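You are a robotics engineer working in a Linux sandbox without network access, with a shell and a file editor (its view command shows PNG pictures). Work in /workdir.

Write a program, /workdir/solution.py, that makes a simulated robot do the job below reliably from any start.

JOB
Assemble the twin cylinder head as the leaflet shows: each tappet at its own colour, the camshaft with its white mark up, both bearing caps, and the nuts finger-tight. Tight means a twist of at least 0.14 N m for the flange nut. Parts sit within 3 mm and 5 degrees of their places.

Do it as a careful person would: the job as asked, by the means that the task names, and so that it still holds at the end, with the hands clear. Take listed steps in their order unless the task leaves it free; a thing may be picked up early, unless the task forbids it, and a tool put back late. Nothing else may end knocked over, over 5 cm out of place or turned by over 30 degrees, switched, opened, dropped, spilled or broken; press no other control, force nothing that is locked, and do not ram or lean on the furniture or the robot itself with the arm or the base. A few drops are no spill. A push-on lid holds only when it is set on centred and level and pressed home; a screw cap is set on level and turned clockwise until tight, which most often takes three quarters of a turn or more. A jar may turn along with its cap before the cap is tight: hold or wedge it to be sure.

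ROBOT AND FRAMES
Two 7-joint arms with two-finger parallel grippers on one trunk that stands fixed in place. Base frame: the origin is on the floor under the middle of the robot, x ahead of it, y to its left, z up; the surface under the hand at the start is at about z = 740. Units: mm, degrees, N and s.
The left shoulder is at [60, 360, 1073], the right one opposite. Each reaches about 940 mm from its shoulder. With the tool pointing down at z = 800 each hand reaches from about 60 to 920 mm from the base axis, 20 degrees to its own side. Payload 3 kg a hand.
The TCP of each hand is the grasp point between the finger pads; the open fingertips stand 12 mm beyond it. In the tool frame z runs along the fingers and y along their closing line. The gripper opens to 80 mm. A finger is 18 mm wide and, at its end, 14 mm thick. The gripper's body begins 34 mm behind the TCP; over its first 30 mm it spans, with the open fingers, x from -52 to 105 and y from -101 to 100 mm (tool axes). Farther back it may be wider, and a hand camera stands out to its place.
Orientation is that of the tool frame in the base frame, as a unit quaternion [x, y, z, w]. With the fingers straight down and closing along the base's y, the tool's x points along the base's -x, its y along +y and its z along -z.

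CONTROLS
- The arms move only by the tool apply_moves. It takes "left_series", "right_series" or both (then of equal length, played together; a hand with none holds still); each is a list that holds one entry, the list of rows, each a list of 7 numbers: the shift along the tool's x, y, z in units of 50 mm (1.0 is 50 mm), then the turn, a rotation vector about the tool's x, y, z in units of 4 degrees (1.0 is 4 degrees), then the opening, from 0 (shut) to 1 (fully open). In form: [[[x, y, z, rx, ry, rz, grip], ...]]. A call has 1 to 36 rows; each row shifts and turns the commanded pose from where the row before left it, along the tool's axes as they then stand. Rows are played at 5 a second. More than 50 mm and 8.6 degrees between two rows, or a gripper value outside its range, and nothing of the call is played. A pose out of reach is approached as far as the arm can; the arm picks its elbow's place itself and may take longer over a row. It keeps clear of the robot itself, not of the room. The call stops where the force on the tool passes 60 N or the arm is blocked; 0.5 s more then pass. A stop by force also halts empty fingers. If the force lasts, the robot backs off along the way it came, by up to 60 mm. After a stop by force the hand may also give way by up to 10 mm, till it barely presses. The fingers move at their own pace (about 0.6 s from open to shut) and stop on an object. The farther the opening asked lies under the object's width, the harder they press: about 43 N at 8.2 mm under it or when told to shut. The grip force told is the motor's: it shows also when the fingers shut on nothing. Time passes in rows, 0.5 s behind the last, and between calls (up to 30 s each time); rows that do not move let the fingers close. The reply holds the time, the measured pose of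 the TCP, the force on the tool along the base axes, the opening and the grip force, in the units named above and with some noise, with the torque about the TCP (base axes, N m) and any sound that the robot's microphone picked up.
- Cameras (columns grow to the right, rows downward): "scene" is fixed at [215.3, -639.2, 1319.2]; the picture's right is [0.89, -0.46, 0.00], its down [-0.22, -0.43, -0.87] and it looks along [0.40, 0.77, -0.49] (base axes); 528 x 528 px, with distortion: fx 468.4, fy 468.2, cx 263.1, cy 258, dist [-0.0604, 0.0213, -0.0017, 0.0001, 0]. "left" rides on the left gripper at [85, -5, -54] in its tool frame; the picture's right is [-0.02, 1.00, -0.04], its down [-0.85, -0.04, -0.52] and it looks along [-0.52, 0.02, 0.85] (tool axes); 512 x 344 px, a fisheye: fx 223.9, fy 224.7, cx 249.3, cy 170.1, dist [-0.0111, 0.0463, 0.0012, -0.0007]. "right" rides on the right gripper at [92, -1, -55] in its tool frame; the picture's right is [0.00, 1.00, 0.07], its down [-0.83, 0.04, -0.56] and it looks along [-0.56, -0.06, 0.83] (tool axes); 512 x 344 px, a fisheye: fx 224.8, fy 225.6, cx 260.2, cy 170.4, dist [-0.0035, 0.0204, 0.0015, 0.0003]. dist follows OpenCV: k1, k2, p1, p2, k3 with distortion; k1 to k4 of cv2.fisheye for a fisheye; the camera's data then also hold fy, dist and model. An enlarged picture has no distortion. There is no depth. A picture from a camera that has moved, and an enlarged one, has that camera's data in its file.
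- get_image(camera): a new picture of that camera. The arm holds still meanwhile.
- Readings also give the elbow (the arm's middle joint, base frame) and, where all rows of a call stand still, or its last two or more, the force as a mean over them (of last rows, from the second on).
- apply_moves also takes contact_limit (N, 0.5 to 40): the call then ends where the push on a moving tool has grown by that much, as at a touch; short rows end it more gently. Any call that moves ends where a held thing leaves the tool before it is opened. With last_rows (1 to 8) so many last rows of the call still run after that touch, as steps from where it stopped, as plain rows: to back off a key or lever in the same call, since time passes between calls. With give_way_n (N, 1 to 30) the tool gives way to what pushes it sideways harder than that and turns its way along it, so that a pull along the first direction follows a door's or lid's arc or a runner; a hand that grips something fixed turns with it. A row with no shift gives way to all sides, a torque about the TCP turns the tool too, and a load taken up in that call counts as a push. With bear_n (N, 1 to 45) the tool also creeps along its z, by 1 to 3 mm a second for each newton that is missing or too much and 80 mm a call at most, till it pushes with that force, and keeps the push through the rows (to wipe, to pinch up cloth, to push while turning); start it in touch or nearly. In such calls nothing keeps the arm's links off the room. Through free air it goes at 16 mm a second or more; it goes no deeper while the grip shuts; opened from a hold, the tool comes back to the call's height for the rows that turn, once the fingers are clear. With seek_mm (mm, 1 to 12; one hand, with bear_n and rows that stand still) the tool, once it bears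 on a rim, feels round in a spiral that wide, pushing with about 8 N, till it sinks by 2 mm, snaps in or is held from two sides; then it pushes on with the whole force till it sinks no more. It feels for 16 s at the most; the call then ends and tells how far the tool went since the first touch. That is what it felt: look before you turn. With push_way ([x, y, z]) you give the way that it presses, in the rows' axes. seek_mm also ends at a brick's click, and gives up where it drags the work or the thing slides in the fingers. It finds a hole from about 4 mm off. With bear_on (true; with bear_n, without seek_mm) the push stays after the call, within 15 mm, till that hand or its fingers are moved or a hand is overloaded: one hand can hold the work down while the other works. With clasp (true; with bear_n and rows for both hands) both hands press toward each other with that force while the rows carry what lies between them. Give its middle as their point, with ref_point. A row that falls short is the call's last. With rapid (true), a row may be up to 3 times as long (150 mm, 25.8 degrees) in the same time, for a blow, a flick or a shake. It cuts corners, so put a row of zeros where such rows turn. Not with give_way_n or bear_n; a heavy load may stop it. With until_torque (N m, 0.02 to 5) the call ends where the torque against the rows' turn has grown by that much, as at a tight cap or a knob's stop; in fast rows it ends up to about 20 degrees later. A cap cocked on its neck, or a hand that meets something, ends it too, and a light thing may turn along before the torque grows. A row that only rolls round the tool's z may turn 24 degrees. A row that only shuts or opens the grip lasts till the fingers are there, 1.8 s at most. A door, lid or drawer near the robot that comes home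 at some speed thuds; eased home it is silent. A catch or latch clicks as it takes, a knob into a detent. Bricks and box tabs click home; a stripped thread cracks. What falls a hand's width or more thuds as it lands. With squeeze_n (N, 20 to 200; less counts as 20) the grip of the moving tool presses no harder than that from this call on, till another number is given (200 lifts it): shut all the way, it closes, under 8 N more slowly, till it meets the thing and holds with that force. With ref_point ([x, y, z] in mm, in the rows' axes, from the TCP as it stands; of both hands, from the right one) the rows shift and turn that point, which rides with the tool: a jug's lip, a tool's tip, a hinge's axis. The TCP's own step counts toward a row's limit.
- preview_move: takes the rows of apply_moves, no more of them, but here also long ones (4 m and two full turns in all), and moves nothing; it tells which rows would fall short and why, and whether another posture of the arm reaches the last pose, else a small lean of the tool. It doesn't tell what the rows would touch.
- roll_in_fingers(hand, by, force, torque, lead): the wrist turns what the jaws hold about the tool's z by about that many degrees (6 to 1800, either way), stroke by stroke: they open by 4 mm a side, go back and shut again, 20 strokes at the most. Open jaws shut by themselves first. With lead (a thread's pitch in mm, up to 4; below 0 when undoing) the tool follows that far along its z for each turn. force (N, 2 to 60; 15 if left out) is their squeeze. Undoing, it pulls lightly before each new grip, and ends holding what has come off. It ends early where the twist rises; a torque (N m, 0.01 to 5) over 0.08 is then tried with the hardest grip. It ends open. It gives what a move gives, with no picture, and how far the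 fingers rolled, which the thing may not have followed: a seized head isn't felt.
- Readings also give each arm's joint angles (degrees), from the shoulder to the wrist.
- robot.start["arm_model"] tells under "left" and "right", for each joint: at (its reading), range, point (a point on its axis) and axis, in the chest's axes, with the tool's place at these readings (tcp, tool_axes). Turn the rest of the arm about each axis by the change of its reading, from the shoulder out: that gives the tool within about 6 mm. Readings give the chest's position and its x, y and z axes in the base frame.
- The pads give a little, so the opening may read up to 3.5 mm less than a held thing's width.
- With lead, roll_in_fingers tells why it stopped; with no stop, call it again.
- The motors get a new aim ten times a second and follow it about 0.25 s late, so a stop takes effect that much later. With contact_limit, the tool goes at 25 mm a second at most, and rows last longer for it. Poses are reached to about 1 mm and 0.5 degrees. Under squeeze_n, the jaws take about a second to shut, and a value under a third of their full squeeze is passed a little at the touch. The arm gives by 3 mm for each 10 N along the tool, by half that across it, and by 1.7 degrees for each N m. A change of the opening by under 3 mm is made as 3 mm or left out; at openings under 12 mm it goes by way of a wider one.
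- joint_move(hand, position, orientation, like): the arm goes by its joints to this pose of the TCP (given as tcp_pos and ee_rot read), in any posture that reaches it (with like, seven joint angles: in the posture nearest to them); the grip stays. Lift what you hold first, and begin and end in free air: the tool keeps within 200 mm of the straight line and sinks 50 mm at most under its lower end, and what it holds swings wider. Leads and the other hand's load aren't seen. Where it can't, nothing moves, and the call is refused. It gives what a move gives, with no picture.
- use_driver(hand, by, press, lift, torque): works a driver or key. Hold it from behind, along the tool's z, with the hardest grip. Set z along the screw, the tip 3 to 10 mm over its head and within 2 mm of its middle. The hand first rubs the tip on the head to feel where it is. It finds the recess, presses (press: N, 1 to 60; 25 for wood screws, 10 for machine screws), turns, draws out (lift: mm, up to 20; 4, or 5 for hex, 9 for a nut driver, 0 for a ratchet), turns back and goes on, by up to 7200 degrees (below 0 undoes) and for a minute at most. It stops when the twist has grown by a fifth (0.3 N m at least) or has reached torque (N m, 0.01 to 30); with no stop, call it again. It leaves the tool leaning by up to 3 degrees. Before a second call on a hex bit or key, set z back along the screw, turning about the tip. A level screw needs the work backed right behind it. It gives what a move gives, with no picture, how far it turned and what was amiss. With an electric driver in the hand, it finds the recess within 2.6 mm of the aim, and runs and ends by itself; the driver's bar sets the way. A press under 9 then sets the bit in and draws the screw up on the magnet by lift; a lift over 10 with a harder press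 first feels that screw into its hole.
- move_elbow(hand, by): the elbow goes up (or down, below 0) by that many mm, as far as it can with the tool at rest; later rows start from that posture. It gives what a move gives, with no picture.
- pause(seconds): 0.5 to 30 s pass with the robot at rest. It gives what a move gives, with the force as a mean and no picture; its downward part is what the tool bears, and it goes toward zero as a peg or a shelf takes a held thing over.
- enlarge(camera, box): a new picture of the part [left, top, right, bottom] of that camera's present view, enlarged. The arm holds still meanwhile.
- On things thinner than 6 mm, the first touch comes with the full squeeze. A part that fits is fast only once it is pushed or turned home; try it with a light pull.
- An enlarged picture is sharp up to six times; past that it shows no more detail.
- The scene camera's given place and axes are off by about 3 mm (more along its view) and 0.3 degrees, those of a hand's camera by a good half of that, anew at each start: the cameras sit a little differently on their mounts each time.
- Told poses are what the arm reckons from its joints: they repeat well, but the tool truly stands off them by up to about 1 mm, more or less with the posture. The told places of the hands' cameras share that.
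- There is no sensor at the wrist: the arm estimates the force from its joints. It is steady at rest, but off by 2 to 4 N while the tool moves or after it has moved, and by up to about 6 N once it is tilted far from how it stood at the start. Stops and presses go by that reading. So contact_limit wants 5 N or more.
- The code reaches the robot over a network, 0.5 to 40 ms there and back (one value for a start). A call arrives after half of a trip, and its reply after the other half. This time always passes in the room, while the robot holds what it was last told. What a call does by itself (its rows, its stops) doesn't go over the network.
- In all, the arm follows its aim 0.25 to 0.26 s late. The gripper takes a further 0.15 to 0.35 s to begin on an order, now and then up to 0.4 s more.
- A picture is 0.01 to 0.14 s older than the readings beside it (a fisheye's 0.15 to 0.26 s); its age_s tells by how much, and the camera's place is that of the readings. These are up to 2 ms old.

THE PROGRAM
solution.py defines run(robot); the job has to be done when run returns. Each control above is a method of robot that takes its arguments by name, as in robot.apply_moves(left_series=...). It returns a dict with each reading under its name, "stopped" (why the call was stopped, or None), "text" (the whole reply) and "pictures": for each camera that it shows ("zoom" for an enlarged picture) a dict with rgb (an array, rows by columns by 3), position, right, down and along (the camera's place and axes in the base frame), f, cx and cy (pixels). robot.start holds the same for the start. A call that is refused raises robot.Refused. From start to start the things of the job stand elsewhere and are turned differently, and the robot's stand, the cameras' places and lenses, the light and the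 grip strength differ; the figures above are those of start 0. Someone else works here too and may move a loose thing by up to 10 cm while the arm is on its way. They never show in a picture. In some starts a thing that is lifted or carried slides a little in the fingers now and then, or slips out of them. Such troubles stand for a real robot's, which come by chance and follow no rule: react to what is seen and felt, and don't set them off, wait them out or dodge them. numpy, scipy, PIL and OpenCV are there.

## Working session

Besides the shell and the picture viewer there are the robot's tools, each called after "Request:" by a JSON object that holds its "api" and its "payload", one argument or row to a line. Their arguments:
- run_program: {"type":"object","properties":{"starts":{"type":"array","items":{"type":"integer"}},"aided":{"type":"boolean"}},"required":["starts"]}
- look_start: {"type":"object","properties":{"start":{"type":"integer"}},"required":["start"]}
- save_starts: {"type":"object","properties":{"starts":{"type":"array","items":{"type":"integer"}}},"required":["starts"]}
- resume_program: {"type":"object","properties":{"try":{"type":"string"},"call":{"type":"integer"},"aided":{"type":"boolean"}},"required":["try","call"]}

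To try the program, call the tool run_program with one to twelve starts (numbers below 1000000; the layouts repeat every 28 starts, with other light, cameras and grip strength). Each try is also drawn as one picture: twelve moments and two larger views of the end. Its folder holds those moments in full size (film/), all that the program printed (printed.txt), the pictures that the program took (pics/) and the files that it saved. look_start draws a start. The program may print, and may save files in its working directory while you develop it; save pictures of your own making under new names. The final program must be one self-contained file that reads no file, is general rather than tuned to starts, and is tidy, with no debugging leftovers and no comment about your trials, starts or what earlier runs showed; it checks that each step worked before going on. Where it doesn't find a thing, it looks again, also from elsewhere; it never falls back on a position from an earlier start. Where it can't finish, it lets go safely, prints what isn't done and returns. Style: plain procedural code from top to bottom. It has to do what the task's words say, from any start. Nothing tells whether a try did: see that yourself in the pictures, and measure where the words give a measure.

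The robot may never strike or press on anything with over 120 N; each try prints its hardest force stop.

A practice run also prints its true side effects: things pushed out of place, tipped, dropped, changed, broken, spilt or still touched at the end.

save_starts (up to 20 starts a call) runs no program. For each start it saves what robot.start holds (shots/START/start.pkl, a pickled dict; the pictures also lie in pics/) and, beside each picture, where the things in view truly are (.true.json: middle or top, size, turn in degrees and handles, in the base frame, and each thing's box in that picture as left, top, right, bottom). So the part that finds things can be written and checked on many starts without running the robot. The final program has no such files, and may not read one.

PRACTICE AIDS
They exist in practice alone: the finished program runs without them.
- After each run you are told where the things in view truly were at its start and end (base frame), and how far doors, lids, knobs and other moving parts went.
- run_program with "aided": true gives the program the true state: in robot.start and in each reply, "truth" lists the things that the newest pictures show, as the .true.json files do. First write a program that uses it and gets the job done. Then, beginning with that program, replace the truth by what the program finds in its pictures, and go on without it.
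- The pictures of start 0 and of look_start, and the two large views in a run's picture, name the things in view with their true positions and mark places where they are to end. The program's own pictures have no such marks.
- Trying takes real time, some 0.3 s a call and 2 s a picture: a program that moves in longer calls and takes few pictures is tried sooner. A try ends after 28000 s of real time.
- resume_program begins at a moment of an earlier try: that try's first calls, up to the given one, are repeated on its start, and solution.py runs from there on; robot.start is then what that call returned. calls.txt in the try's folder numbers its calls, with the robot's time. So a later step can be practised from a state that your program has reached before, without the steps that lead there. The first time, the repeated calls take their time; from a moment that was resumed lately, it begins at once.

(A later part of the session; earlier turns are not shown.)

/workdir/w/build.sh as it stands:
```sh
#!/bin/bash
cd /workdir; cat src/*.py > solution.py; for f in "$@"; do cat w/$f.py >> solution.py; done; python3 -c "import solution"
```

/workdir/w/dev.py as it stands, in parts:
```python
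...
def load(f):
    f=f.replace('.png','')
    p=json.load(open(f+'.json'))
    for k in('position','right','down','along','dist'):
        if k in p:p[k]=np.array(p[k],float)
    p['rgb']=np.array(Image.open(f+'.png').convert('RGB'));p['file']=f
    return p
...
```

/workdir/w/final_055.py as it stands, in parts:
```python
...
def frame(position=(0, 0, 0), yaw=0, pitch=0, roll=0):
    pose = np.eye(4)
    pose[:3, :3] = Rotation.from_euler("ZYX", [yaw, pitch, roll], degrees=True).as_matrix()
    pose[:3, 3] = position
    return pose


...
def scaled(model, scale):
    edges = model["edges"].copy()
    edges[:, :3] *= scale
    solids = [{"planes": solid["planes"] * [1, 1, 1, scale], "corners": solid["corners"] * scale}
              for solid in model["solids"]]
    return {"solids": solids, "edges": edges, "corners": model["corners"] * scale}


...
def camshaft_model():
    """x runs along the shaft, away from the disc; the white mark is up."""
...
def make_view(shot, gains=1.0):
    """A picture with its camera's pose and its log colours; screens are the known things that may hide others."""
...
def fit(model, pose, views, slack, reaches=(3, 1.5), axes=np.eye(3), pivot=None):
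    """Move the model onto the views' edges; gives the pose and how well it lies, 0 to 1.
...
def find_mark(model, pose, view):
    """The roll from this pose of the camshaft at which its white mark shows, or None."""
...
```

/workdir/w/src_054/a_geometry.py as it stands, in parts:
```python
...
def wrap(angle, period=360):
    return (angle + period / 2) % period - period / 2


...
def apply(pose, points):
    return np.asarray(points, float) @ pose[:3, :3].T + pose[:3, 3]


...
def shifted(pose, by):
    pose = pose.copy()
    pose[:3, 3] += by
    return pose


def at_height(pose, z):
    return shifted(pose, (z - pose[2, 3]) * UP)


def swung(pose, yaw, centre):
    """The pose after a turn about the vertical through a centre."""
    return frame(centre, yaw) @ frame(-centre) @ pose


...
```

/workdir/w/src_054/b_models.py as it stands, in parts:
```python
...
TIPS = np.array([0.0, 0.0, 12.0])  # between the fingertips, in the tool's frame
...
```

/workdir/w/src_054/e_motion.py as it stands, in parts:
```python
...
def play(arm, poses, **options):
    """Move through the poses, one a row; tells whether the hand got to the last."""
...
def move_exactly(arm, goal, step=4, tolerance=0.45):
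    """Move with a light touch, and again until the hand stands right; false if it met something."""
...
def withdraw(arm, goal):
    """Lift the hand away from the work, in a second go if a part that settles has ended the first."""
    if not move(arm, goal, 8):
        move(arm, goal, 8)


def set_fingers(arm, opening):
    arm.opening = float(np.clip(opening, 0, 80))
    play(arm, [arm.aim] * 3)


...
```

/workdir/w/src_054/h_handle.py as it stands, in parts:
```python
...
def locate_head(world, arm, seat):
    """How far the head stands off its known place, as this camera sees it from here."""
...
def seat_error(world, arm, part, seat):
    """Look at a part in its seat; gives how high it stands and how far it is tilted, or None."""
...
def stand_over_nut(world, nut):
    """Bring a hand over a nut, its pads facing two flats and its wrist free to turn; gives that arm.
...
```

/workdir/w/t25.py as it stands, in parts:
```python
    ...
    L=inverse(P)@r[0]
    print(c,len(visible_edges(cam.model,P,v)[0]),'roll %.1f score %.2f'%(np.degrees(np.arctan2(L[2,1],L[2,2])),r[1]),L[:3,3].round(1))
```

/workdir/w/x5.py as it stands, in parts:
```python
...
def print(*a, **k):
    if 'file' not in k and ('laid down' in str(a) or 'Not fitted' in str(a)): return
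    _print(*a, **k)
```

Request:
{"api": "run_program", "payload": {
  "starts": [358,359,360,361,364,365,366,367,368,369,370,371]
}}

```text
start 358: the program ran to its end; ended at 1502 s after 583 calls; force stops 0; side effects: none; picture: runs/056_start358/film.png
truly, at the start (base frame, mm): red tappet middle [694.0, 114.0, 760.0], turned 90.0 degrees; yellow tappet middle [578.0, 258.0, 760.0], turned 142.0 degrees; green tappet middle [488.0, 219.0, 760.0], turned 169.0 degrees; blue tappet middle [569.0, 143.0, 760.0], turned 83.0 degrees; camshaft middle [498.0, -58.0, 768.0], turned -126.0 degrees; bearing cap middle [617.0, -440.0, 756.0], turned -161.0 degrees; bearing cap middle [566.0, -519.0, 756.0], turned 29.0 degrees; flange nut middle [458.0, -342.0, 754.0], turned -19.0 degrees; flange nut middle [399.0, -425.0, 754.0], turned 86.0 degrees; flange nut middle [564.0, -341.0, 754.0], turned -27.0 degrees; flange nut middle [515.0, -501.0, 754.0], turned -88.0 degrees; leaflet middle [882.0, -302.0, 888.0], turned -98.0 degrees
truly, at the end (base frame, mm): red tappet middle [653.0, -78.0, 837.0], turned -8.0 degrees; yellow tappet middle [648.0, -117.0, 837.0], turned 139.0 degrees; green tappet middle [642.0, -156.0, 837.0], turned -138.0 degrees; blue tappet middle [636.0, -196.0, 837.0], turned 118.0 degrees; camshaft middle [646.0, -124.0, 864.0], turned -98.0 degrees; bearing cap middle [631.0, -230.0, 873.0], turned -99.0 degrees; bearing cap middle [658.0, -43.0, 873.0], turned 82.0 degrees; flange nut middle [686.0, -48.0, 889.0], turned 172.0 degrees; flange nut middle [603.0, -226.0, 889.0], turned -97.0 degrees; flange nut middle [658.0, -234.0, 889.0], turned 155.0 degrees; flange nut middle [631.0, -40.0, 889.0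], turned 97.0 degrees
The cylinder head is assembled.

start 359: the program ran to its end; ended at 1263 s after 550 calls; force stops 0; side effects: none; picture: runs/056_start359/film.png
truly, at the start (base frame, mm): red tappet middle [404.0, 496.0, 746.0], turned 105.0 degrees; yellow tappet middle [472.0, 468.0, 746.0], turned 176.0 degrees; green tappet middle [435.0, 611.0, 746.0], turned -66.0 degrees; blue tappet middle [577.0, 485.0, 746.0], turned -21.0 degrees; camshaft middle [422.0, 196.0, 765.0], turned -80.0 degrees; bearing cap middle [646.0, -25.0, 742.0], turned 46.0 degrees; bearing cap middle [760.0, -73.0, 742.0], turned -85.0 degrees; flange nut middle [468.0, 47.0, 740.0], turned -136.0 degrees; flange nut middle [447.0, -122.0, 740.0], turned -24.0 degrees; flange nut middle [480.0, 156.0, 740.0], turned -71.0 degrees; flange nut middle [525.0, 2.0, 740.0], turned -96.0 degrees
truly, at the end (base frame, mm): red tappet middle [591.0, 272.0, 822.0], turned -20.0 degrees; yellow tappet middle [598.0, 234.0, 822.0], turned 172.0 degrees; green tappet middle [605.0, 196.0, 822.0], turned -71.0 degrees; blue tappet middle [612.0, 158.0, 822.0], turned -26.0 degrees; camshaft middle [599.0, 228.0, 848.0], turned -80.0 degrees; bearing cap middle [586.0, 306.0, 857.0], turned 100.0 degrees; bearing cap middle [619.0, 125.0, 857.0], turned -80.0 degrees; flange nut middle [612.0, 310.0, 872.0], turned 171.0 degrees; flange nut middle [559.0, 300.0, 872.0], turned -68.0 degrees; flange nut middle [592.0, 120.0, 872.0], turned -129.0 degrees; flange nut middle [645.0, 130.0, 872.0], turned -142.0 degrees
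A nut does not show where it was seen before.
The cylinder head is assembled.

start 360: the program ran to its end; ended at 1371 s after 537 calls; force stops 0; side effects: none; picture: runs/056_start360/film.png
truly, at the start (base frame, mm): red tappet middle [581.0, 313.0, 746.0], turned -111.0 degrees; yellow tappet middle [675.0, 259.0, 746.0], turned 116.0 degrees; green tappet middle [614.0, 250.0, 746.0], turned 167.0 degrees; blue tappet middle [818.0, 262.0, 746.0], turned -107.0 degrees; camshaft middle [585.0, 59.0, 765.0], turned -100.0 degrees; bearing cap middle [814.0, -218.0, 742.0], turned -49.0 degrees; bearing cap middle [757.0, -317.0, 742.0], turned 0.0 degrees; flange nut middle [558.0, -124.0, 740.0], turned 51.0 degrees; flange nut middle [550.0, -307.0, 740.0], turned 77.0 degrees; flange nut middle [632.0, -50.0, 740.0], turned 12.0 degrees; flange nut middle [609.0, -260.0, 740.0], turned 83.0 degrees
truly, at the end (base frame, mm): red tappet middle [770.0, 72.0, 820.0], turned 149.0 degrees; yellow tappet middle [763.0, 34.0, 820.0], turned 121.0 degrees; green tappet middle [757.0, -3.0, 820.0], turned 173.0 degrees; blue tappet middle [750.0, -40.0, 820.0], turned 125.0 degrees; camshaft middle [762.0, 29.0, 846.0], turned -100.0 degrees; bearing cap middle [744.0, -73.0, 855.0], turned -100.0 degrees; bearing cap middle [775.0, 105.0, 855.0], turned 81.0 degrees; flange nut middle [801.0, 100.0, 870.0], turned 118.0 degrees; flange nut middle [771.0, -78.0, 870.0], turned -2.0 degrees; flange nut middle [749.0, 109.0, 870.0], turned -77.0 degrees; flange nut middle [718.0, -69.0, 870.0], turned -2.0 degrees
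The cylinder head is assembled.

start 361: the program ran to its end; ended at 1345 s after 562 calls; force stops 0; side effects: none; picture: runs/056_start361/film.png
truly, at the start (base frame, mm): red tappet middle [730.0, 224.0, 742.0], turned 54.0 degrees; yellow tappet middle [689.0, 308.0, 742.0], turned -20.0 degrees; green tappet middle [480.0, 357.0, 742.0], turned -38.0 degrees; blue tappet middle [536.0, 278.0, 742.0], turned -77.0 degrees; camshaft middle [429.0, 83.0, 761.0], turned -91.0 degrees; bearing cap middle [620.0, -181.0, 739.0], turned 17.0 degrees; bearing cap middle [593.0, -263.0, 739.0], turned 129.0 degrees; flange nut middle [422.0, -105.0, 737.0], turned -37.0 degrees; flange nut middle [499.0, -181.0, 737.0], turned -32.0 degrees; flange nut middle [380.0, -65.0, 737.0], turned -89.0 degrees; flange nut middle [441.0, -214.0, 737.0], turned -27.0 degrees; leaflet middle [863.0, -111.0, 863.0], turned -86.0 degrees
truly, at the end (base frame, mm): red tappet middle [610.0, 124.0, 816.0], turned -37.0 degrees; yellow tappet middle [609.0, 85.0, 816.0], turned -21.0 degrees; green tappet middle [609.0, 48.0, 816.0], turned -40.0 degrees; blue tappet middle [608.0, 10.0, 816.0], turned -79.0 degrees; camshaft middle [609.0, 79.0, 842.0], turned -91.0 degrees; bearing cap middle [608.0, -23.0, 851.0], turned 88.0 degrees; bearing cap middle [611.0, 157.0, 851.0], turned 89.0 degrees; flange nut middle [581.0, -23.0, 866.0], turned 73.0 degrees; flange nut middle [634.0, -24.0, 866.0], turned 72.0 degrees; flange nut middle [584.0, 157.0, 866.0], turned 12.0 degrees; flange nut middle [637.0, 156.0, 866.0], turned 73.0 degrees
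The cylinder head is assembled.

start 364: the program ran to its end; ended at 1528 s after 626 calls; force stops 0; side effects: none; picture: runs/056_start364/film.png
truly, at the start (base frame, mm): red tappet middle [542.0, 429.0, 754.0], turned 46.0 degrees; yellow tappet middle [489.0, 509.0, 754.0], turned -53.0 degrees; green tappet middle [624.0, 403.0, 754.0], turned 122.0 degrees; blue tappet middle [566.0, 330.0, 754.0], turned -146.0 degrees; camshaft middle [493.0, 134.0, 775.0], turned -95.0 degrees; bearing cap middle [656.0, -123.0, 750.0], turned -148.0 degrees; bearing cap middle [662.0, -261.0, 750.0], turned 98.0 degrees; flange nut middle [445.0, -126.0, 748.0], turned -157.0 degrees; flange nut middle [449.0, -187.0, 748.0], turned 12.0 degrees; flange nut middle [512.0, -41.0, 748.0], turned 15.0 degrees; flange nut middle [547.0, -198.0, 748.0], turned 101.0 degrees
truly, at the end (base frame, mm): red tappet middle [677.0, 167.0, 835.0], turned -109.0 degrees; yellow tappet middle [672.0, 125.0, 835.0], turned -59.0 degrees; green tappet middle [669.0, 83.0, 835.0], turned 120.0 degrees; blue tappet middle [666.0, 41.0, 835.0], turned -151.0 degrees; camshaft middle [672.0, 119.0, 864.0], turned -95.0 degrees; bearing cap middle [663.0, 5.0, 874.0], turned -95.0 degrees; bearing cap middle [680.0, 203.0, 874.0], turned -96.0 degrees; flange nut middle [709.0, 201.0, 890.0], turned 105.0 degrees; flange nut middle [650.0, 206.0, 890.0], turned -91.0 degrees; flange nut middle [691.0, 3.0, 890.0], turned -89.0 degrees; flange nut middle [633.0, 8.0, 890.0], turned 0.0 degrees
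A tappet has slipped out of the fingers.
A tappet was laid down for a new grip.
A tappet was laid down for a new grip.
A nut does not show where it was seen before.
The cylinder head is assembled.

start 365: the program ran to its end; ended at 1446 s after 598 calls; force stops 0; side effects: none; picture: runs/056_start365/film.png
truly, at the start (base frame, mm): red tappet middle [436.0, 366.0, 745.0], turned 84.0 degrees; yellow tappet middle [673.0, 397.0, 745.0], turned -89.0 degrees; green tappet middle [400.0, 323.0, 745.0], turned -118.0 degrees; blue tappet middle [545.0, 350.0, 745.0], turned 39.0 degrees; camshaft middle [512.0, 112.0, 765.0], turned -79.0 degrees; bearing cap middle [792.0, -85.0, 741.0], turned 174.0 degrees; bearing cap middle [783.0, -209.0, 741.0], turned 175.0 degrees; flange nut middle [612.0, -113.0, 739.0], turned 25.0 degrees; flange nut middle [640.0, -161.0, 739.0], turned -3.0 degrees; flange nut middle [625.0, -81.0, 739.0], turned 162.0 degrees; flange nut middle [687.0, -242.0, 739.0], turned -168.0 degrees
truly, at the end (base frame, mm): red tappet middle [680.0, 191.0, 823.0], turned 5.0 degrees; yellow tappet middle [688.0, 152.0, 823.0], turned -93.0 degrees; green tappet middle [695.0, 113.0, 823.0], turned -140.0 degrees; blue tappet middle [703.0, 74.0, 823.0], turned 17.0 degrees; camshaft middle [689.0, 147.0, 850.0], turned -79.0 degrees; bearing cap middle [710.0, 40.0, 859.0], turned 100.0 degrees; bearing cap middle [673.0, 226.0, 859.0], turned 101.0 degrees; flange nut middle [737.0, 45.0, 875.0], turned -26.0 degrees; flange nut middle [646.0, 220.0, 875.0], turned -11.0 degrees; flange nut middle [701.0, 231.0, 875.0], turned -85.0 degrees; flange nut middle [682.0, 34.0, 875.0], turned -55.0 degrees
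A nut has slipped out of the fingers.
A nut has slipped out of the fingers.
The cylinder head is assembled.

start 366: the program ran to its end; ended at 1463 s after 580 calls; force stops 0; side effects: none; picture: runs/056_start366/film.png
truly, at the start (base frame, mm): red tappet middle [608.0, 292.0, 751.0], turned 65.0 degrees; yellow tappet middle [556.0, 342.0, 751.0], turned -142.0 degrees; green tappet middle [446.0, 369.0, 751.0], turned -105.0 degrees; blue tappet middle [532.0, 195.0, 751.0], turned 31.0 degrees; camshaft middle [407.0, 31.0, 758.0], turned 92.0 degrees; bearing cap middle [625.0, -283.0, 747.0], turned -50.0 degrees; bearing cap middle [559.0, -389.0, 747.0], turned -94.0 degrees; flange nut middle [378.0, -185.0, 746.0], turned 95.0 degrees; flange nut middle [392.0, -376.0, 746.0], turned -54.0 degrees; flange nut middle [601.0, -225.0, 746.0], turned -11.0 degrees; flange nut middle [369.0, -248.0, 746.0], turned 164.0 degrees
truly, at the end (base frame, mm): red tappet middle [618.0, 19.0, 825.0], turned -33.0 degrees; yellow tappet middle [614.0, -19.0, 825.0], turned -149.0 degrees; green tappet middle [609.0, -57.0, 825.0], turned -106.0 degrees; blue tappet middle [605.0, -94.0, 825.0], turned 24.0 degrees; camshaft middle [613.0, -24.0, 851.0], turned -96.0 degrees; bearing cap middle [602.0, -127.0, 860.0], turned -97.0 degrees; bearing cap middle [622.0, 52.0, 860.0], turned -97.0 degrees; flange nut middle [648.0, 49.0, 875.0], turned -123.0 degrees; flange nut middle [628.0, -130.0, 875.0], turned 87.0 degrees; flange nut middle [595.0, 55.0, 875.0], turned 133.0 degrees; flange nut middle [576.0, -124.0, 875.0], turned -62.0 degrees
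A nut has slipped out of the fingers.
The cylinder head is assembled.

start 367: the program ran to its end; ended at 1539 s after 629 calls; force stops 0; side effects: none; picture: runs/056_start367/film.png
truly, at the start (base frame, mm): red tappet middle [534.0, 418.0, 759.0], turned 35.0 degrees; yellow tappet middle [618.0, 474.0, 759.0], turned 137.0 degrees; green tappet middle [634.0, 417.0, 759.0], turned 78.0 degrees; blue tappet middle [593.0, 548.0, 759.0], turned 109.0 degrees; camshaft middle [550.0, 166.0, 777.0], turned -90.0 degrees; bearing cap middle [697.0, -41.0, 755.0], turned -74.0 degrees; bearing cap middle [571.0, -40.0, 755.0], turned -158.0 degrees; flange nut middle [705.0, -123.0, 753.0], turned -14.0 degrees; flange nut middle [621.0, -178.0, 753.0], turned 26.0 degrees; flange nut middle [619.0, -48.0, 753.0], turned 49.0 degrees; flange nut middle [745.0, -159.0, 753.0], turned 112.0 degrees
truly, at the end (base frame, mm): red tappet middle [730.0, 211.0, 831.0], turned -57.0 degrees; yellow tappet middle [730.0, 174.0, 831.0], turned 137.0 degrees; green tappet middle [730.0, 137.0, 831.0], turned 81.0 degrees; blue tappet middle [731.0, 100.0, 831.0], turned 112.0 degrees; camshaft middle [730.0, 169.0, 856.0], turned -90.0 degrees; bearing cap middle [731.0, 67.0, 865.0], turned 90.0 degrees; bearing cap middle [730.0, 243.0, 865.0], turned -90.0 degrees; flange nut middle [757.0, 67.0, 880.0], turned 48.0 degrees; flange nut middle [703.0, 243.0, 880.0], turned -162.0 degrees; flange nut middle [755.0, 243.0, 880.0], turned -148.0 degrees; flange nut middle [705.0, 67.0, 880.0], turned -88.0 degrees
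A camshaft has slipped out of the fingers.
A cap has slipped out of the fingers.
A cap was laid down for a new grip.
A cap has slipped out of the fingers.
The cylinder head is assembled.

start 368: the program ran to its end; ended at 1431 s after 555 calls; force stops 0; side effects: none; picture: runs/056_start368/film.png
truly, at the start (base frame, mm): red tappet middle [446.0, 315.0, 748.0], turned -48.0 degrees; yellow tappet middle [399.0, 47.0, 748.0], turned 115.0 degrees; green tappet middle [511.0, 170.0, 748.0], turned -72.0 degrees; blue tappet middle [440.0, 173.0, 748.0], turned 15.0 degrees; camshaft middle [338.0, -19.0, 769.0], turned -95.0 degrees; bearing cap middle [648.0, -156.0, 744.0], turned -168.0 degrees; bearing cap middle [578.0, -307.0, 744.0], turned 167.0 degrees; flange nut middle [413.0, -253.0, 742.0], turned 57.0 degrees; flange nut middle [430.0, -299.0, 742.0], turned 140.0 degrees; flange nut middle [331.0, -304.0, 742.0], turned 34.0 degrees; flange nut middle [482.0, -327.0, 742.0], turned 178.0 degrees; leaflet middle [808.0, -228.0, 869.0], turned -102.0 degrees; cam lube tub middle [848.0, -540.0, 786.0], turned -80.0 degrees
truly, at the end (base frame, mm): red tappet middle [521.0, 13.0, 828.0], turned -142.0 degrees; yellow tappet middle [518.0, -28.0, 828.0], turned 93.0 degrees; green tappet middle [515.0, -69.0, 828.0], turned -77.0 degrees; blue tappet middle [512.0, -109.0, 828.0], turned -20.0 degrees; camshaft middle [518.0, -34.0, 856.0], turned -95.0 degrees; bearing cap middle [508.0, -145.0, 865.0], turned -95.0 degrees; bearing cap middle [524.0, 49.0, 865.0], turned 85.0 degrees; flange nut middle [496.0, 51.0, 882.0], turned 98.0 degrees; flange nut middle [480.0, -143.0, 882.0], turned -173.0 degrees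; flange nut middle [537.0, -147.0, 882.0], turned 82.0 degrees; flange nut middle [553.0, 46.0, 882.0], turned -129.0 degrees
The cylinder head is assembled.

start 369: the program ran to its end; ended at 1523 s after 608 calls; force stops 0; side effects: none; picture: runs/056_start369/film.png
truly, at the start (base frame, mm): red tappet middle [500.0, 197.0, 745.0], turned -166.0 degrees; yellow tappet middle [624.0, 120.0, 745.0], turned -79.0 degrees; green tappet middle [571.0, 198.0, 745.0], turned 159.0 degrees; blue tappet middle [380.0, 214.0, 745.0], turned 101.0 degrees; camshaft middle [399.0, -58.0, 767.0], turned -97.0 degrees; bearing cap middle [574.0, -330.0, 741.0], turned 150.0 degrees; bearing cap middle [495.0, -452.0, 741.0], turned -35.0 degrees; flange nut middle [433.0, -194.0, 739.0], turned 155.0 degrees; flange nut middle [308.0, -325.0, 739.0], turned 114.0 degrees; flange nut middle [330.0, -246.0, 739.0], turned -23.0 degrees; flange nut middle [379.0, -264.0, 739.0], turned 177.0 degrees; leaflet middle [848.0, -157.0, 874.0], turned -83.0 degrees
truly, at the end (base frame, mm): red tappet middle [584.0, -32.0, 828.0], turned 104.0 degrees; yellow tappet middle [578.0, -74.0, 828.0], turned -73.0 degrees; green tappet middle [573.0, -116.0, 828.0], turned 161.0 degrees; blue tappet middle [568.0, -158.0, 828.0], turned -178.0 degrees; camshaft middle [578.0, -79.0, 857.0], turned -97.0 degrees; bearing cap middle [563.0, -195.0, 867.0], turned 83.0 degrees; bearing cap middle [588.0, 6.0, 867.0], turned -96.0 degrees; flange nut middle [618.0, 2.0, 884.0], turned -26.0 degrees; flange nut middle [534.0, -191.0, 884.0], turned -69.0 degrees; flange nut middle [593.0, -198.0, 884.0], turned 67.0 degrees; flange nut middle [559.0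, 9.0, 884.0], turned -9.0 degrees
A tappet has slipped out of the fingers.
The cylinder head is assembled.

start 370: the program ran to its end; ended at 1498 s after 594 calls; force stops 0; side effects: none; picture: runs/056_start370/film.png
truly, at the start (base frame, mm): red tappet middle [780.0, -272.0, 752.0], turned 90.0 degrees; yellow tappet middle [569.0, -9.0, 752.0], turned 68.0 degrees; green tappet middle [791.0, -195.0, 752.0], turned 70.0 degrees; blue tappet middle [644.0, -62.0, 752.0], turned -143.0 degrees; camshaft middle [469.0, -277.0, 772.0], turned -121.0 degrees; bearing cap middle [398.0, -475.0, 748.0], turned -78.0 degrees; bearing cap middle [469.0, -644.0, 748.0], turned -102.0 degrees; flange nut middle [297.0, -478.0, 746.0], turned -70.0 degrees; flange nut middle [291.0, -588.0, 746.0], turned -98.0 degrees; flange nut middle [544.0, -589.0, 746.0], turned 43.0 degrees; flange nut middle [469.0, -605.0, 746.0], turned -55.0 degrees
truly, at the end (base frame, mm): red tappet middle [647.0, -331.0, 830.0], turned 74.0 degrees; yellow tappet middle [627.0, -365.0, 830.0], turned 68.0 degrees; green tappet middle [606.0, -399.0, 830.0], turned 69.0 degrees; blue tappet middle [586.0, -434.0, 830.0], turned -147.0 degrees; camshaft middle [624.0, -370.0, 857.0], turned -121.0 degrees; bearing cap middle [665.0, -301.0, 866.0], turned -121.0 degrees; bearing cap middle [567.0, -463.0, 866.0], turned -122.0 degrees; flange nut middle [543.0, -449.0, 882.0], turned 150.0 degrees; flange nut middle [591.0, -478.0, 882.0], turned 136.0 degrees; flange nut middle [641.0, -286.0, 882.0], turned -124.0 degrees; flange nut middle [689.0, -315.0, 882.0], turned 164.0 degrees
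A nut has slipped out of the fingers.
The cylinder head is assembled.

start 371: the program ran to its end; ended at 1395 s after 537 calls; force stops 0; side effects: none; picture: runs/056_start371/film.png
truly, at the start (base frame, mm): red tappet middle [747.0, 303.0, 744.0], turned -12.0 degrees; yellow tappet middle [664.0, 363.0, 744.0], turned -150.0 degrees; green tappet middle [587.0, 248.0, 744.0], turned 165.0 degrees; blue tappet middle [520.0, 221.0, 744.0], turned -64.0 degrees; camshaft middle [544.0, 23.0, 766.0], turned -95.0 degrees; bearing cap middle [782.0, -264.0, 740.0], turned 121.0 degrees; bearing cap middle [528.0, -358.0, 740.0], turned 116.0 degrees; flange nut middle [498.0, -235.0, 738.0], turned 77.0 degrees; flange nut middle [609.0, -405.0, 738.0], turned 87.0 degrees; flange nut middle [671.0, -278.0, 738.0], turned 99.0 degrees; flange nut middle [622.0, -340.0, 738.0], turned 107.0 degrees
truly, at the end (base frame, mm): red tappet middle [728.0, 55.0, 829.0], turned -109.0 degrees; yellow tappet middle [724.0, 13.0, 829.0], turned -149.0 degrees; green tappet middle [720.0, -31.0, 829.0], turned 172.0 degrees; blue tappet middle [715.0, -74.0, 829.0], turned -82.0 degrees; camshaft middle [723.0, 5.0, 858.0], turned -95.0 degrees; bearing cap middle [713.0, -112.0, 868.0], turned 84.0 degrees; bearing cap middle [731.0, 93.0, 868.0], turned -96.0 degrees; flange nut middle [701.0, 96.0, 885.0], turned -104.0 degrees; flange nut middle [742.0, -114.0, 885.0], turned -89.0 degrees; flange nut middle [682.0, -109.0, 885.0], turned -75.0 degrees; flange nut middle [761.0, 90.0, 885.0], turned 4.0 degrees
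The cylinder head is assembled.
```

```bash
cd /workdir && cat > w/endcheck.py <<'EOF'
import sys, glob, json, cv2, numpy as np, importlib.util
spec=importlib.util.spec_from_file_location('S','/workdir/w/final_055.py'); S=importlib.util.module_from_spec(spec); spec.loader.exec_module(S)
# run: camshaft middle, yaw, cap spacing
D=json.load(open('/workdir/w/ends.json'))
ims=[]
for r,(mid,yaw,c1,c2) in D.items():
    if not r.startswith(sys.argv[1]): continue
    f=sorted(glob.glob(f'/workdir/runs/{r}/pics/*_zoom.png'), key=lambda p:int(p.split('/')[-1].split('_')[0]))[-1]
    shot=json.load(open(f[:-4]+'.json')); im=cv2.imread(f); shot['rgb']=im[...,::-1]
    view=S.make_view(shot)
    scale=np.hypot(*np.subtract(c1,c2))/190
    model=S.scaled(S.camshaft_model(),scale)
    pose=S.frame(mid,yaw)@S.frame(-S.SHAFT_MIDDLE*scale)
    pose,score=S.fit(model,pose,[view],(2,2,1,3,0.3,0.5),(4,2,1,1),pose[:3,:3])
    roll=np.degrees(np.arctan2(pose[2,1],pose[2,2]))
    mark=S.find_mark(model,pose@S.frame(roll=-roll),view)
    print(r,'fit roll %.1f'%roll,'mark alone',mark,'score %.2f'%score)
    im=np.clip(255*(cv2.resize(im,(384,384),interpolation=cv2.INTER_AREA)/255.)**0.75,0,255).astype(np.uint8)
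    cv2.putText(im,r[9:],(6,22),0,0.8,(0,255,255),2); ims.append(im)
while len(ims)%4: ims.append(ims[0]*0)
cv2.imwrite('/workdir/w/end0.png',np.vstack([np.hstack(ims[k:k+4]) for k in range(0,len(ims),4)]))
EOF
cat > w/ends.json <<'EOF'
{"055_start26":[[703,-49,869],-98,[688,-164],[716,38]],
"055_start27":[[638,-40,846],-101,[653,36],[618,-141]],
"055_start348":[[620,57,862],-90,[619,-50],[620,137]],
"055_start349":[[693,94,857],-89,[695,-7],[693,169]],
"055_start350":[[598,-38,863],-98,[583,-146],[609,42]],
"055_start351":[[592,129,842],-92,[589,25],[594,205]],
"055_start352":[[758,-71,849],-104,[777,2],[732,-171]],
"055_start353":[[724,-20,861],-95,[731,60],[716,-127]],
"055_start354":[[578,-58,857],-94,[583,18],[572,-159]],
"055_start355":[[696,-214,862],-104,[715,-138],[670,-316]],
"055_start356":[[723,218,861],-85,[716,305],[734,102]],
"055_start357":[[675,69,856],-90,[675,-43],[674,151]],
"056_start358":[[646,-124,864],-98,[631,-230],[658,-43]],
"056_start359":[[599,228,848],-80,[586,306],[619,125]],
"056_start360":[[762,29,846],-100,[744,-73],[775,105]],
"056_start361":[[609,79,842],-91,[608,-23],[611,157]],
"056_start364":[[672,119,864],-95,[663,5],[680,203]],
"056_start365":[[689,147,850],-79,[710,40],[673,226]],
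"056_start366":[[613,-24,851],-96,[602,-127],[622,52]],
"056_start367":[[730,169,856],-90,[731,67],[730,243]],
"056_start368":[[518,-34,856],-95,[508,-145],[524,49]],
"056_start369":[[578,-79,857],-97,[563,-195],[588,6]],
"056_start370":[[624,-370,857],-121,[665,-301],[567,-463]],
"056_start371":[[723,5,858],-95,[713,-112],[731,93]]}
EOF
python3 w/endcheck.py 055; python3 w/endcheck.py 056; grep -l torque w/x*.py
```

```text
055_start26 fit roll -0.1 mark alone -2.0 score 0.46
055_start27 fit roll 0.0 mark alone -1.0 score 0.46
055_start348 fit roll 0.2 mark alone 0.0 score 0.42
055_start349 fit roll 0.7 mark alone 2.0 score 0.39
055_start350 fit roll 0.7 mark alone 0.0 score 0.44
055_start351 fit roll 0.4 mark alone -1.0 score 0.47
055_start352 fit roll -0.2 mark alone 0.0 score 0.38
055_start353 fit roll -0.1 mark alone 1.0 score 0.38
055_start354 fit roll -0.0 mark alone 0.0 score 0.38
055_start355 fit roll 0.9 mark alone 1.0 score 0.38
055_start356 fit roll 0.7 mark alone 1.0 score 0.42
055_start357 fit roll -0.2 mark alone -1.0 score 0.44
056_start358 fit roll -0.1 mark alone -1.0 score 0.44
056_start359 fit roll 0.1 mark alone -1.0 score 0.45
056_start360 fit roll 0.3 mark alone 1.0 score 0.38
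056_start361 fit roll -0.1 mark alone 0.0 score 0.42
056_start364 fit roll 1.0 mark alone 2.0 score 0.46
056_start365 fit roll 0.5 mark alone 1.0 score 0.44
056_start366 fit roll 0.1 mark alone 1.0 score 0.43
056_start367 fit roll 0.1 mark alone 0.0 score 0.43
056_start368 fit roll -0.2 mark alone 0.0 score 0.35
056_start369 fit roll 0.3 mark alone 0.0 score 0.42
056_start370 fit roll 0.7 mark alone -1.0 score 0.48
056_start371 fit roll -2.1 mark alone -2.0 score 0.41
w/x7.py
w/x8.py
```

View /workdir/w/end0.png

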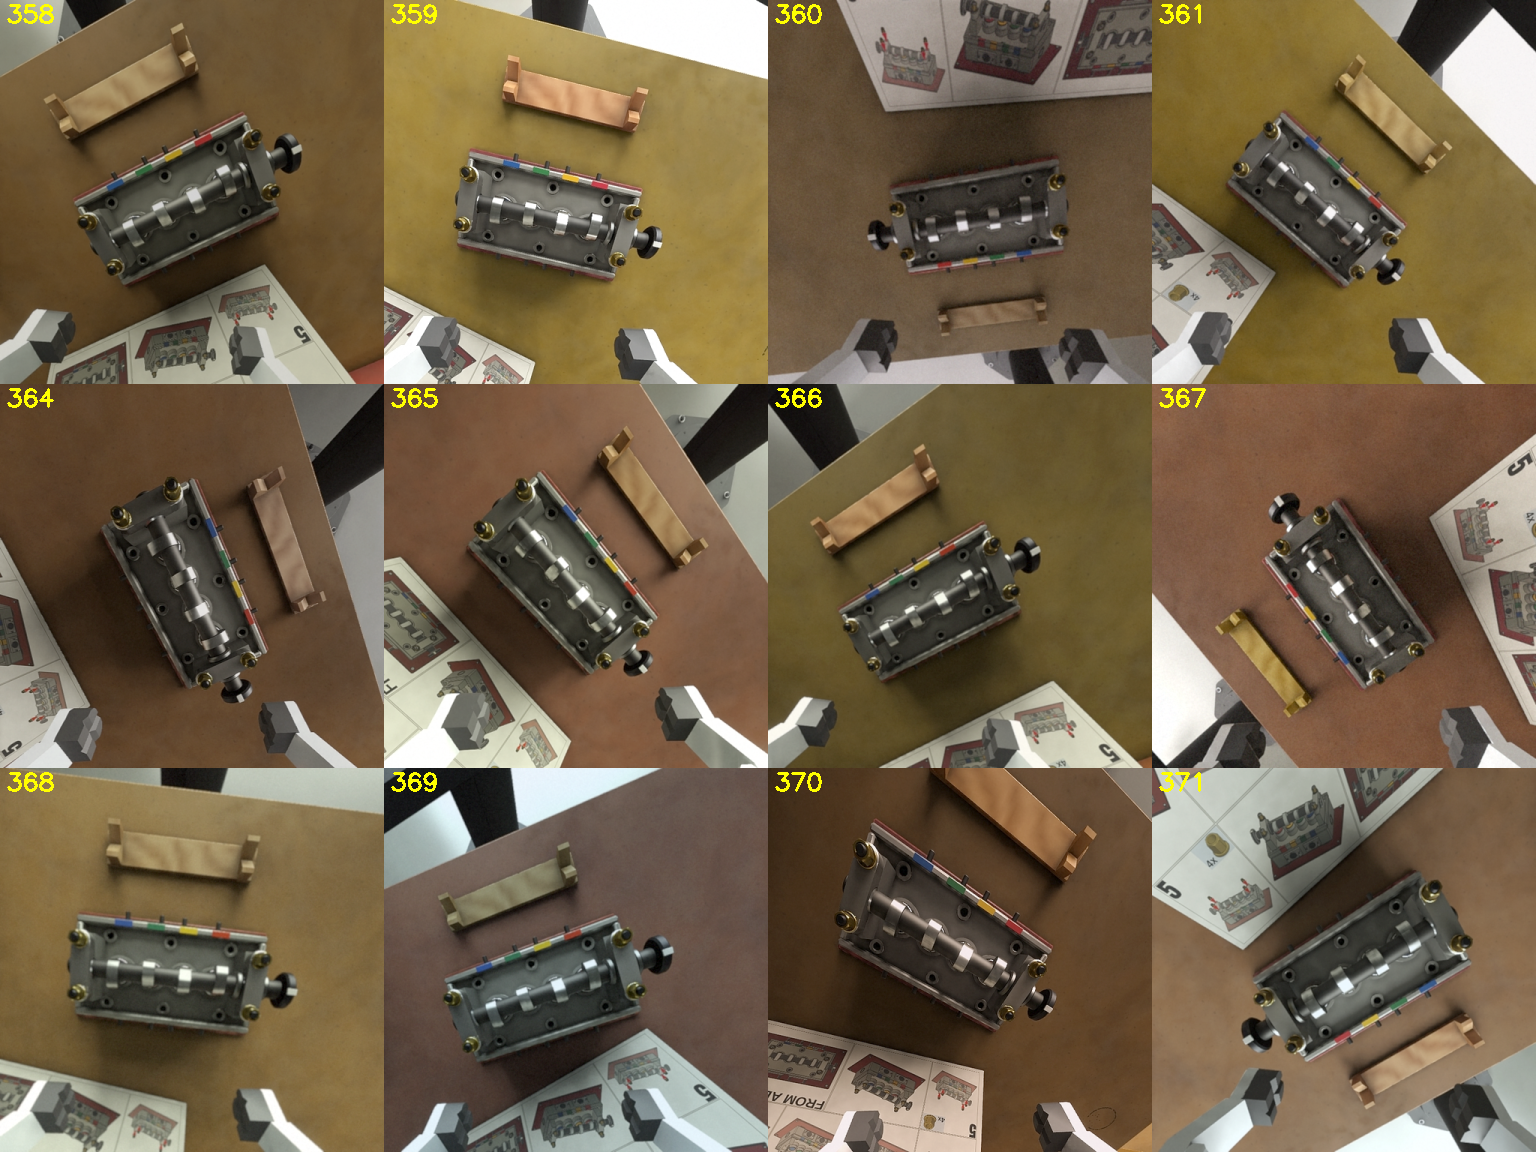

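```bash
cd /workdir && cat w/x7.py w/x8.py; grep -l "" runs/*/printed.txt | xargs grep -l "tq\|torque" | tail -8
```

```text
def _attach(robot, run):
    world = _pickle.load(open(f'/workdir/runs/{run}/world.pkl', 'rb')); _D['world'] = world
    r = robot.pause(seconds=0.5)
    for a in world.arms: a.robot = robot; note(a, r, True); a.opening = a.gap
    return world
def _yaw(arm, p):
    T = [t for c in ('scene', arm.hand) for t in arm.robot.get_image(camera=c).get('truth', []) if 'nut' in t['name'] and np.linalg.norm(np.array(t['centre']) - p) < 15]
    return T[0] if T else {}
def _run(robot):
    world = _attach(robot, '033_start140')
    for seat in (world.seats[-4], world.seats[-2]):
        nut = seat.part; arm = stand_over_nut(world, nut)
        seat.offset = locate_head(world, arm, seat); seat_error(world, arm, nut, seat); arm = stand_over_nut(world, nut)
        stud = at_height(locate_head(world, arm, seat) @ seat.poses[0], nut.pose[2, 3] + 12 - 3 * world.scale); hover = arm.aim
        move_exactly(arm, shifted(hover, (stud - hover)[:3, 3]))
        def step(d, n=10):
            goal = arm.aim @ frame(yaw=d)
            r = robot.apply_moves(**rows_through(arm, [goal] * 2)); arm.aim = goal
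            q = [robot.pause(seconds=1)[arm.hand + '_wrist_torque'][2] for _ in range(n)]
            T = [t for t in robot.get_image(camera=arm.hand).get('truth', []) if 'nut' in t['name'] and np.linalg.norm(np.array(t['centre']) - nut.pose[:3, 3]) < 15]
            return '%.0f:%.2f(%.2f)/%d/g%.1f' % (wrap(heading(read_tool(r, arm.hand)) - heading(hover)), np.mean(q), np.std(q), T[0]['yaw'] if T else 999, r[arm.hand + '_finger_gap'])
        print('free', *[step(d) for d in (-3, -3, 3, 3)])
        set_fingers(arm, 0)
        print('cw', *[step(3) for _ in range(10)])
        print('ccw', *[step(-5) for _ in range(16)])
        print('cw', *[step(5) for _ in range(16)])
        set_fingers(arm, 24)
        move(arm, at_height(arm.aim, hover[2, 3]), 8)


def _attach(robot, run):
    world = _pickle.load(open(f'/workdir/runs/{run}/world.pkl', 'rb')); _D['world'] = world
    r = robot.pause(seconds=0.5)
    for a in world.arms: a.robot = robot; note(a, r, True); a.opening = a.gap
    return world
def _run(robot):
    world = _attach(robot, open('/workdir/w/which').read().strip()); L = []
    for n, seat in enumerate(world.seats[-4:]):
        if n % 2: continue
        nut = seat.part; arm = stand_over_nut(world, nut)
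        seat.offset = locate_head(world, arm, seat); seat_error(world, arm, nut, seat); arm = stand_over_nut(world, nut)
        stud = at_height(locate_head(world, arm, seat) @ seat.poses[0], nut.pose[2, 3] + 12 - 3 * world.scale); hover = arm.aim
        move_exactly(arm, shifted(hover, (stud - hover)[:3, 3]))
        def yaw():
            T = [t for t in robot.get_image(camera=arm.hand).get('truth', []) if 'nut' in t['name'] and np.linalg.norm(np.array(t['centre']) - nut.pose[:3, 3]) < 15]
            return T[0]['yaw'] if T else np.nan
        y0 = yaw()
        def step(d, look):
            goal = arm.aim @ frame(yaw=d)
            r = robot._r.apply_moves(**rows_through(arm, [goal] * 4)); arm.aim = goal
            q = [r[arm.hand + '_wrist_torque'][2]] + [robot._r.pause(seconds=0.5)[arm.hand + '_wrist_torque'][2] for _ in range(1)]
            L.append((n, d, wrap(heading(hover) - heading(read_tool(r, arm.hand))), np.mean(q), wrap(y0 - yaw()) if look else np.nan, r[arm.hand + '_finger_gap']))
        set_fingers(arm, 0)
        for cycle in range(4):
            for k in range(12): step(-5, k % 3 == 2)
            g = L[-1][-1]
            for k in range(80):
                step(1, k % 4 == 3)
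                if L[-1][-1] > g + 1.0: break
        set_fingers(arm, 24)
        move(arm, at_height(arm.aim, hover[2, 3]), 8)
    np.save('twist.npy', np.array(L))
runs/006_start1/printed.txt
runs/008_start1/printed.txt
runs/009_start1/printed.txt
runs/010_start1/printed.txt
runs/020_start10/printed.txt
```

```bash
cd /workdir && cat > w/x11.py <<'EOF'


_inspect = inspect
def inspect(world):
    _inspect(world)
    for seat in world.seats[-4:]:
        nut = seat.part
        arm = stand_over_nut(world, nut); robot = arm.robot
        seat.offset = locate_head(world, arm, seat); seat_error(world, arm, nut, seat); arm = stand_over_nut(world, nut)
        hover, stud = arm.aim, locate_head(world, arm, seat) @ seat.poses[0]
        tips = np.r_[stud[:2, 3], nut.pose[2, 3] - 3 * world.scale]
        move_exactly(arm, shifted(hover, tips - apply(hover, TIPS)))
        def yaw():
            T = [t for t in robot.get_image(camera=arm.hand).get('truth', []) if 'nut' in t['name'] and np.linalg.norm(np.array(t['centre']) - nut.pose[:3, 3]) < 15]
            return T[0]['yaw'] if T else np.nan
        def turn(d):
            play(arm, [swung(arm.aim, -d * k, apply(arm.aim, TIPS)) for k in (0.5, 1, 1)])
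        def tq(n=36):
            q = [robot.pause(seconds=0.5)[arm.hand + '_wrist_torque'][2] for _ in range(n)]
            return np.mean(q), np.std(q) / n ** 0.5
        turn(-5); turn(5)
        base, se = tq(60); y0 = yaw()
        set_fingers(arm, 0); g0 = arm.gap; out = []
        for k in range(8):
            turn(4); m, se = tq()
            out.append('%.2f/%.0f' % (m - base, wrap(y0 - yaw())))
            if arm.gap > g0 + 0.65: break
        print('twist/nut turn:', *out, '+-%.2f' % se)
        set_fingers(arm, 24)
        withdraw(arm, at_height(arm.aim, hover[2, 3]))
EOF
w/build.sh x11
```

```text
(no output)
```

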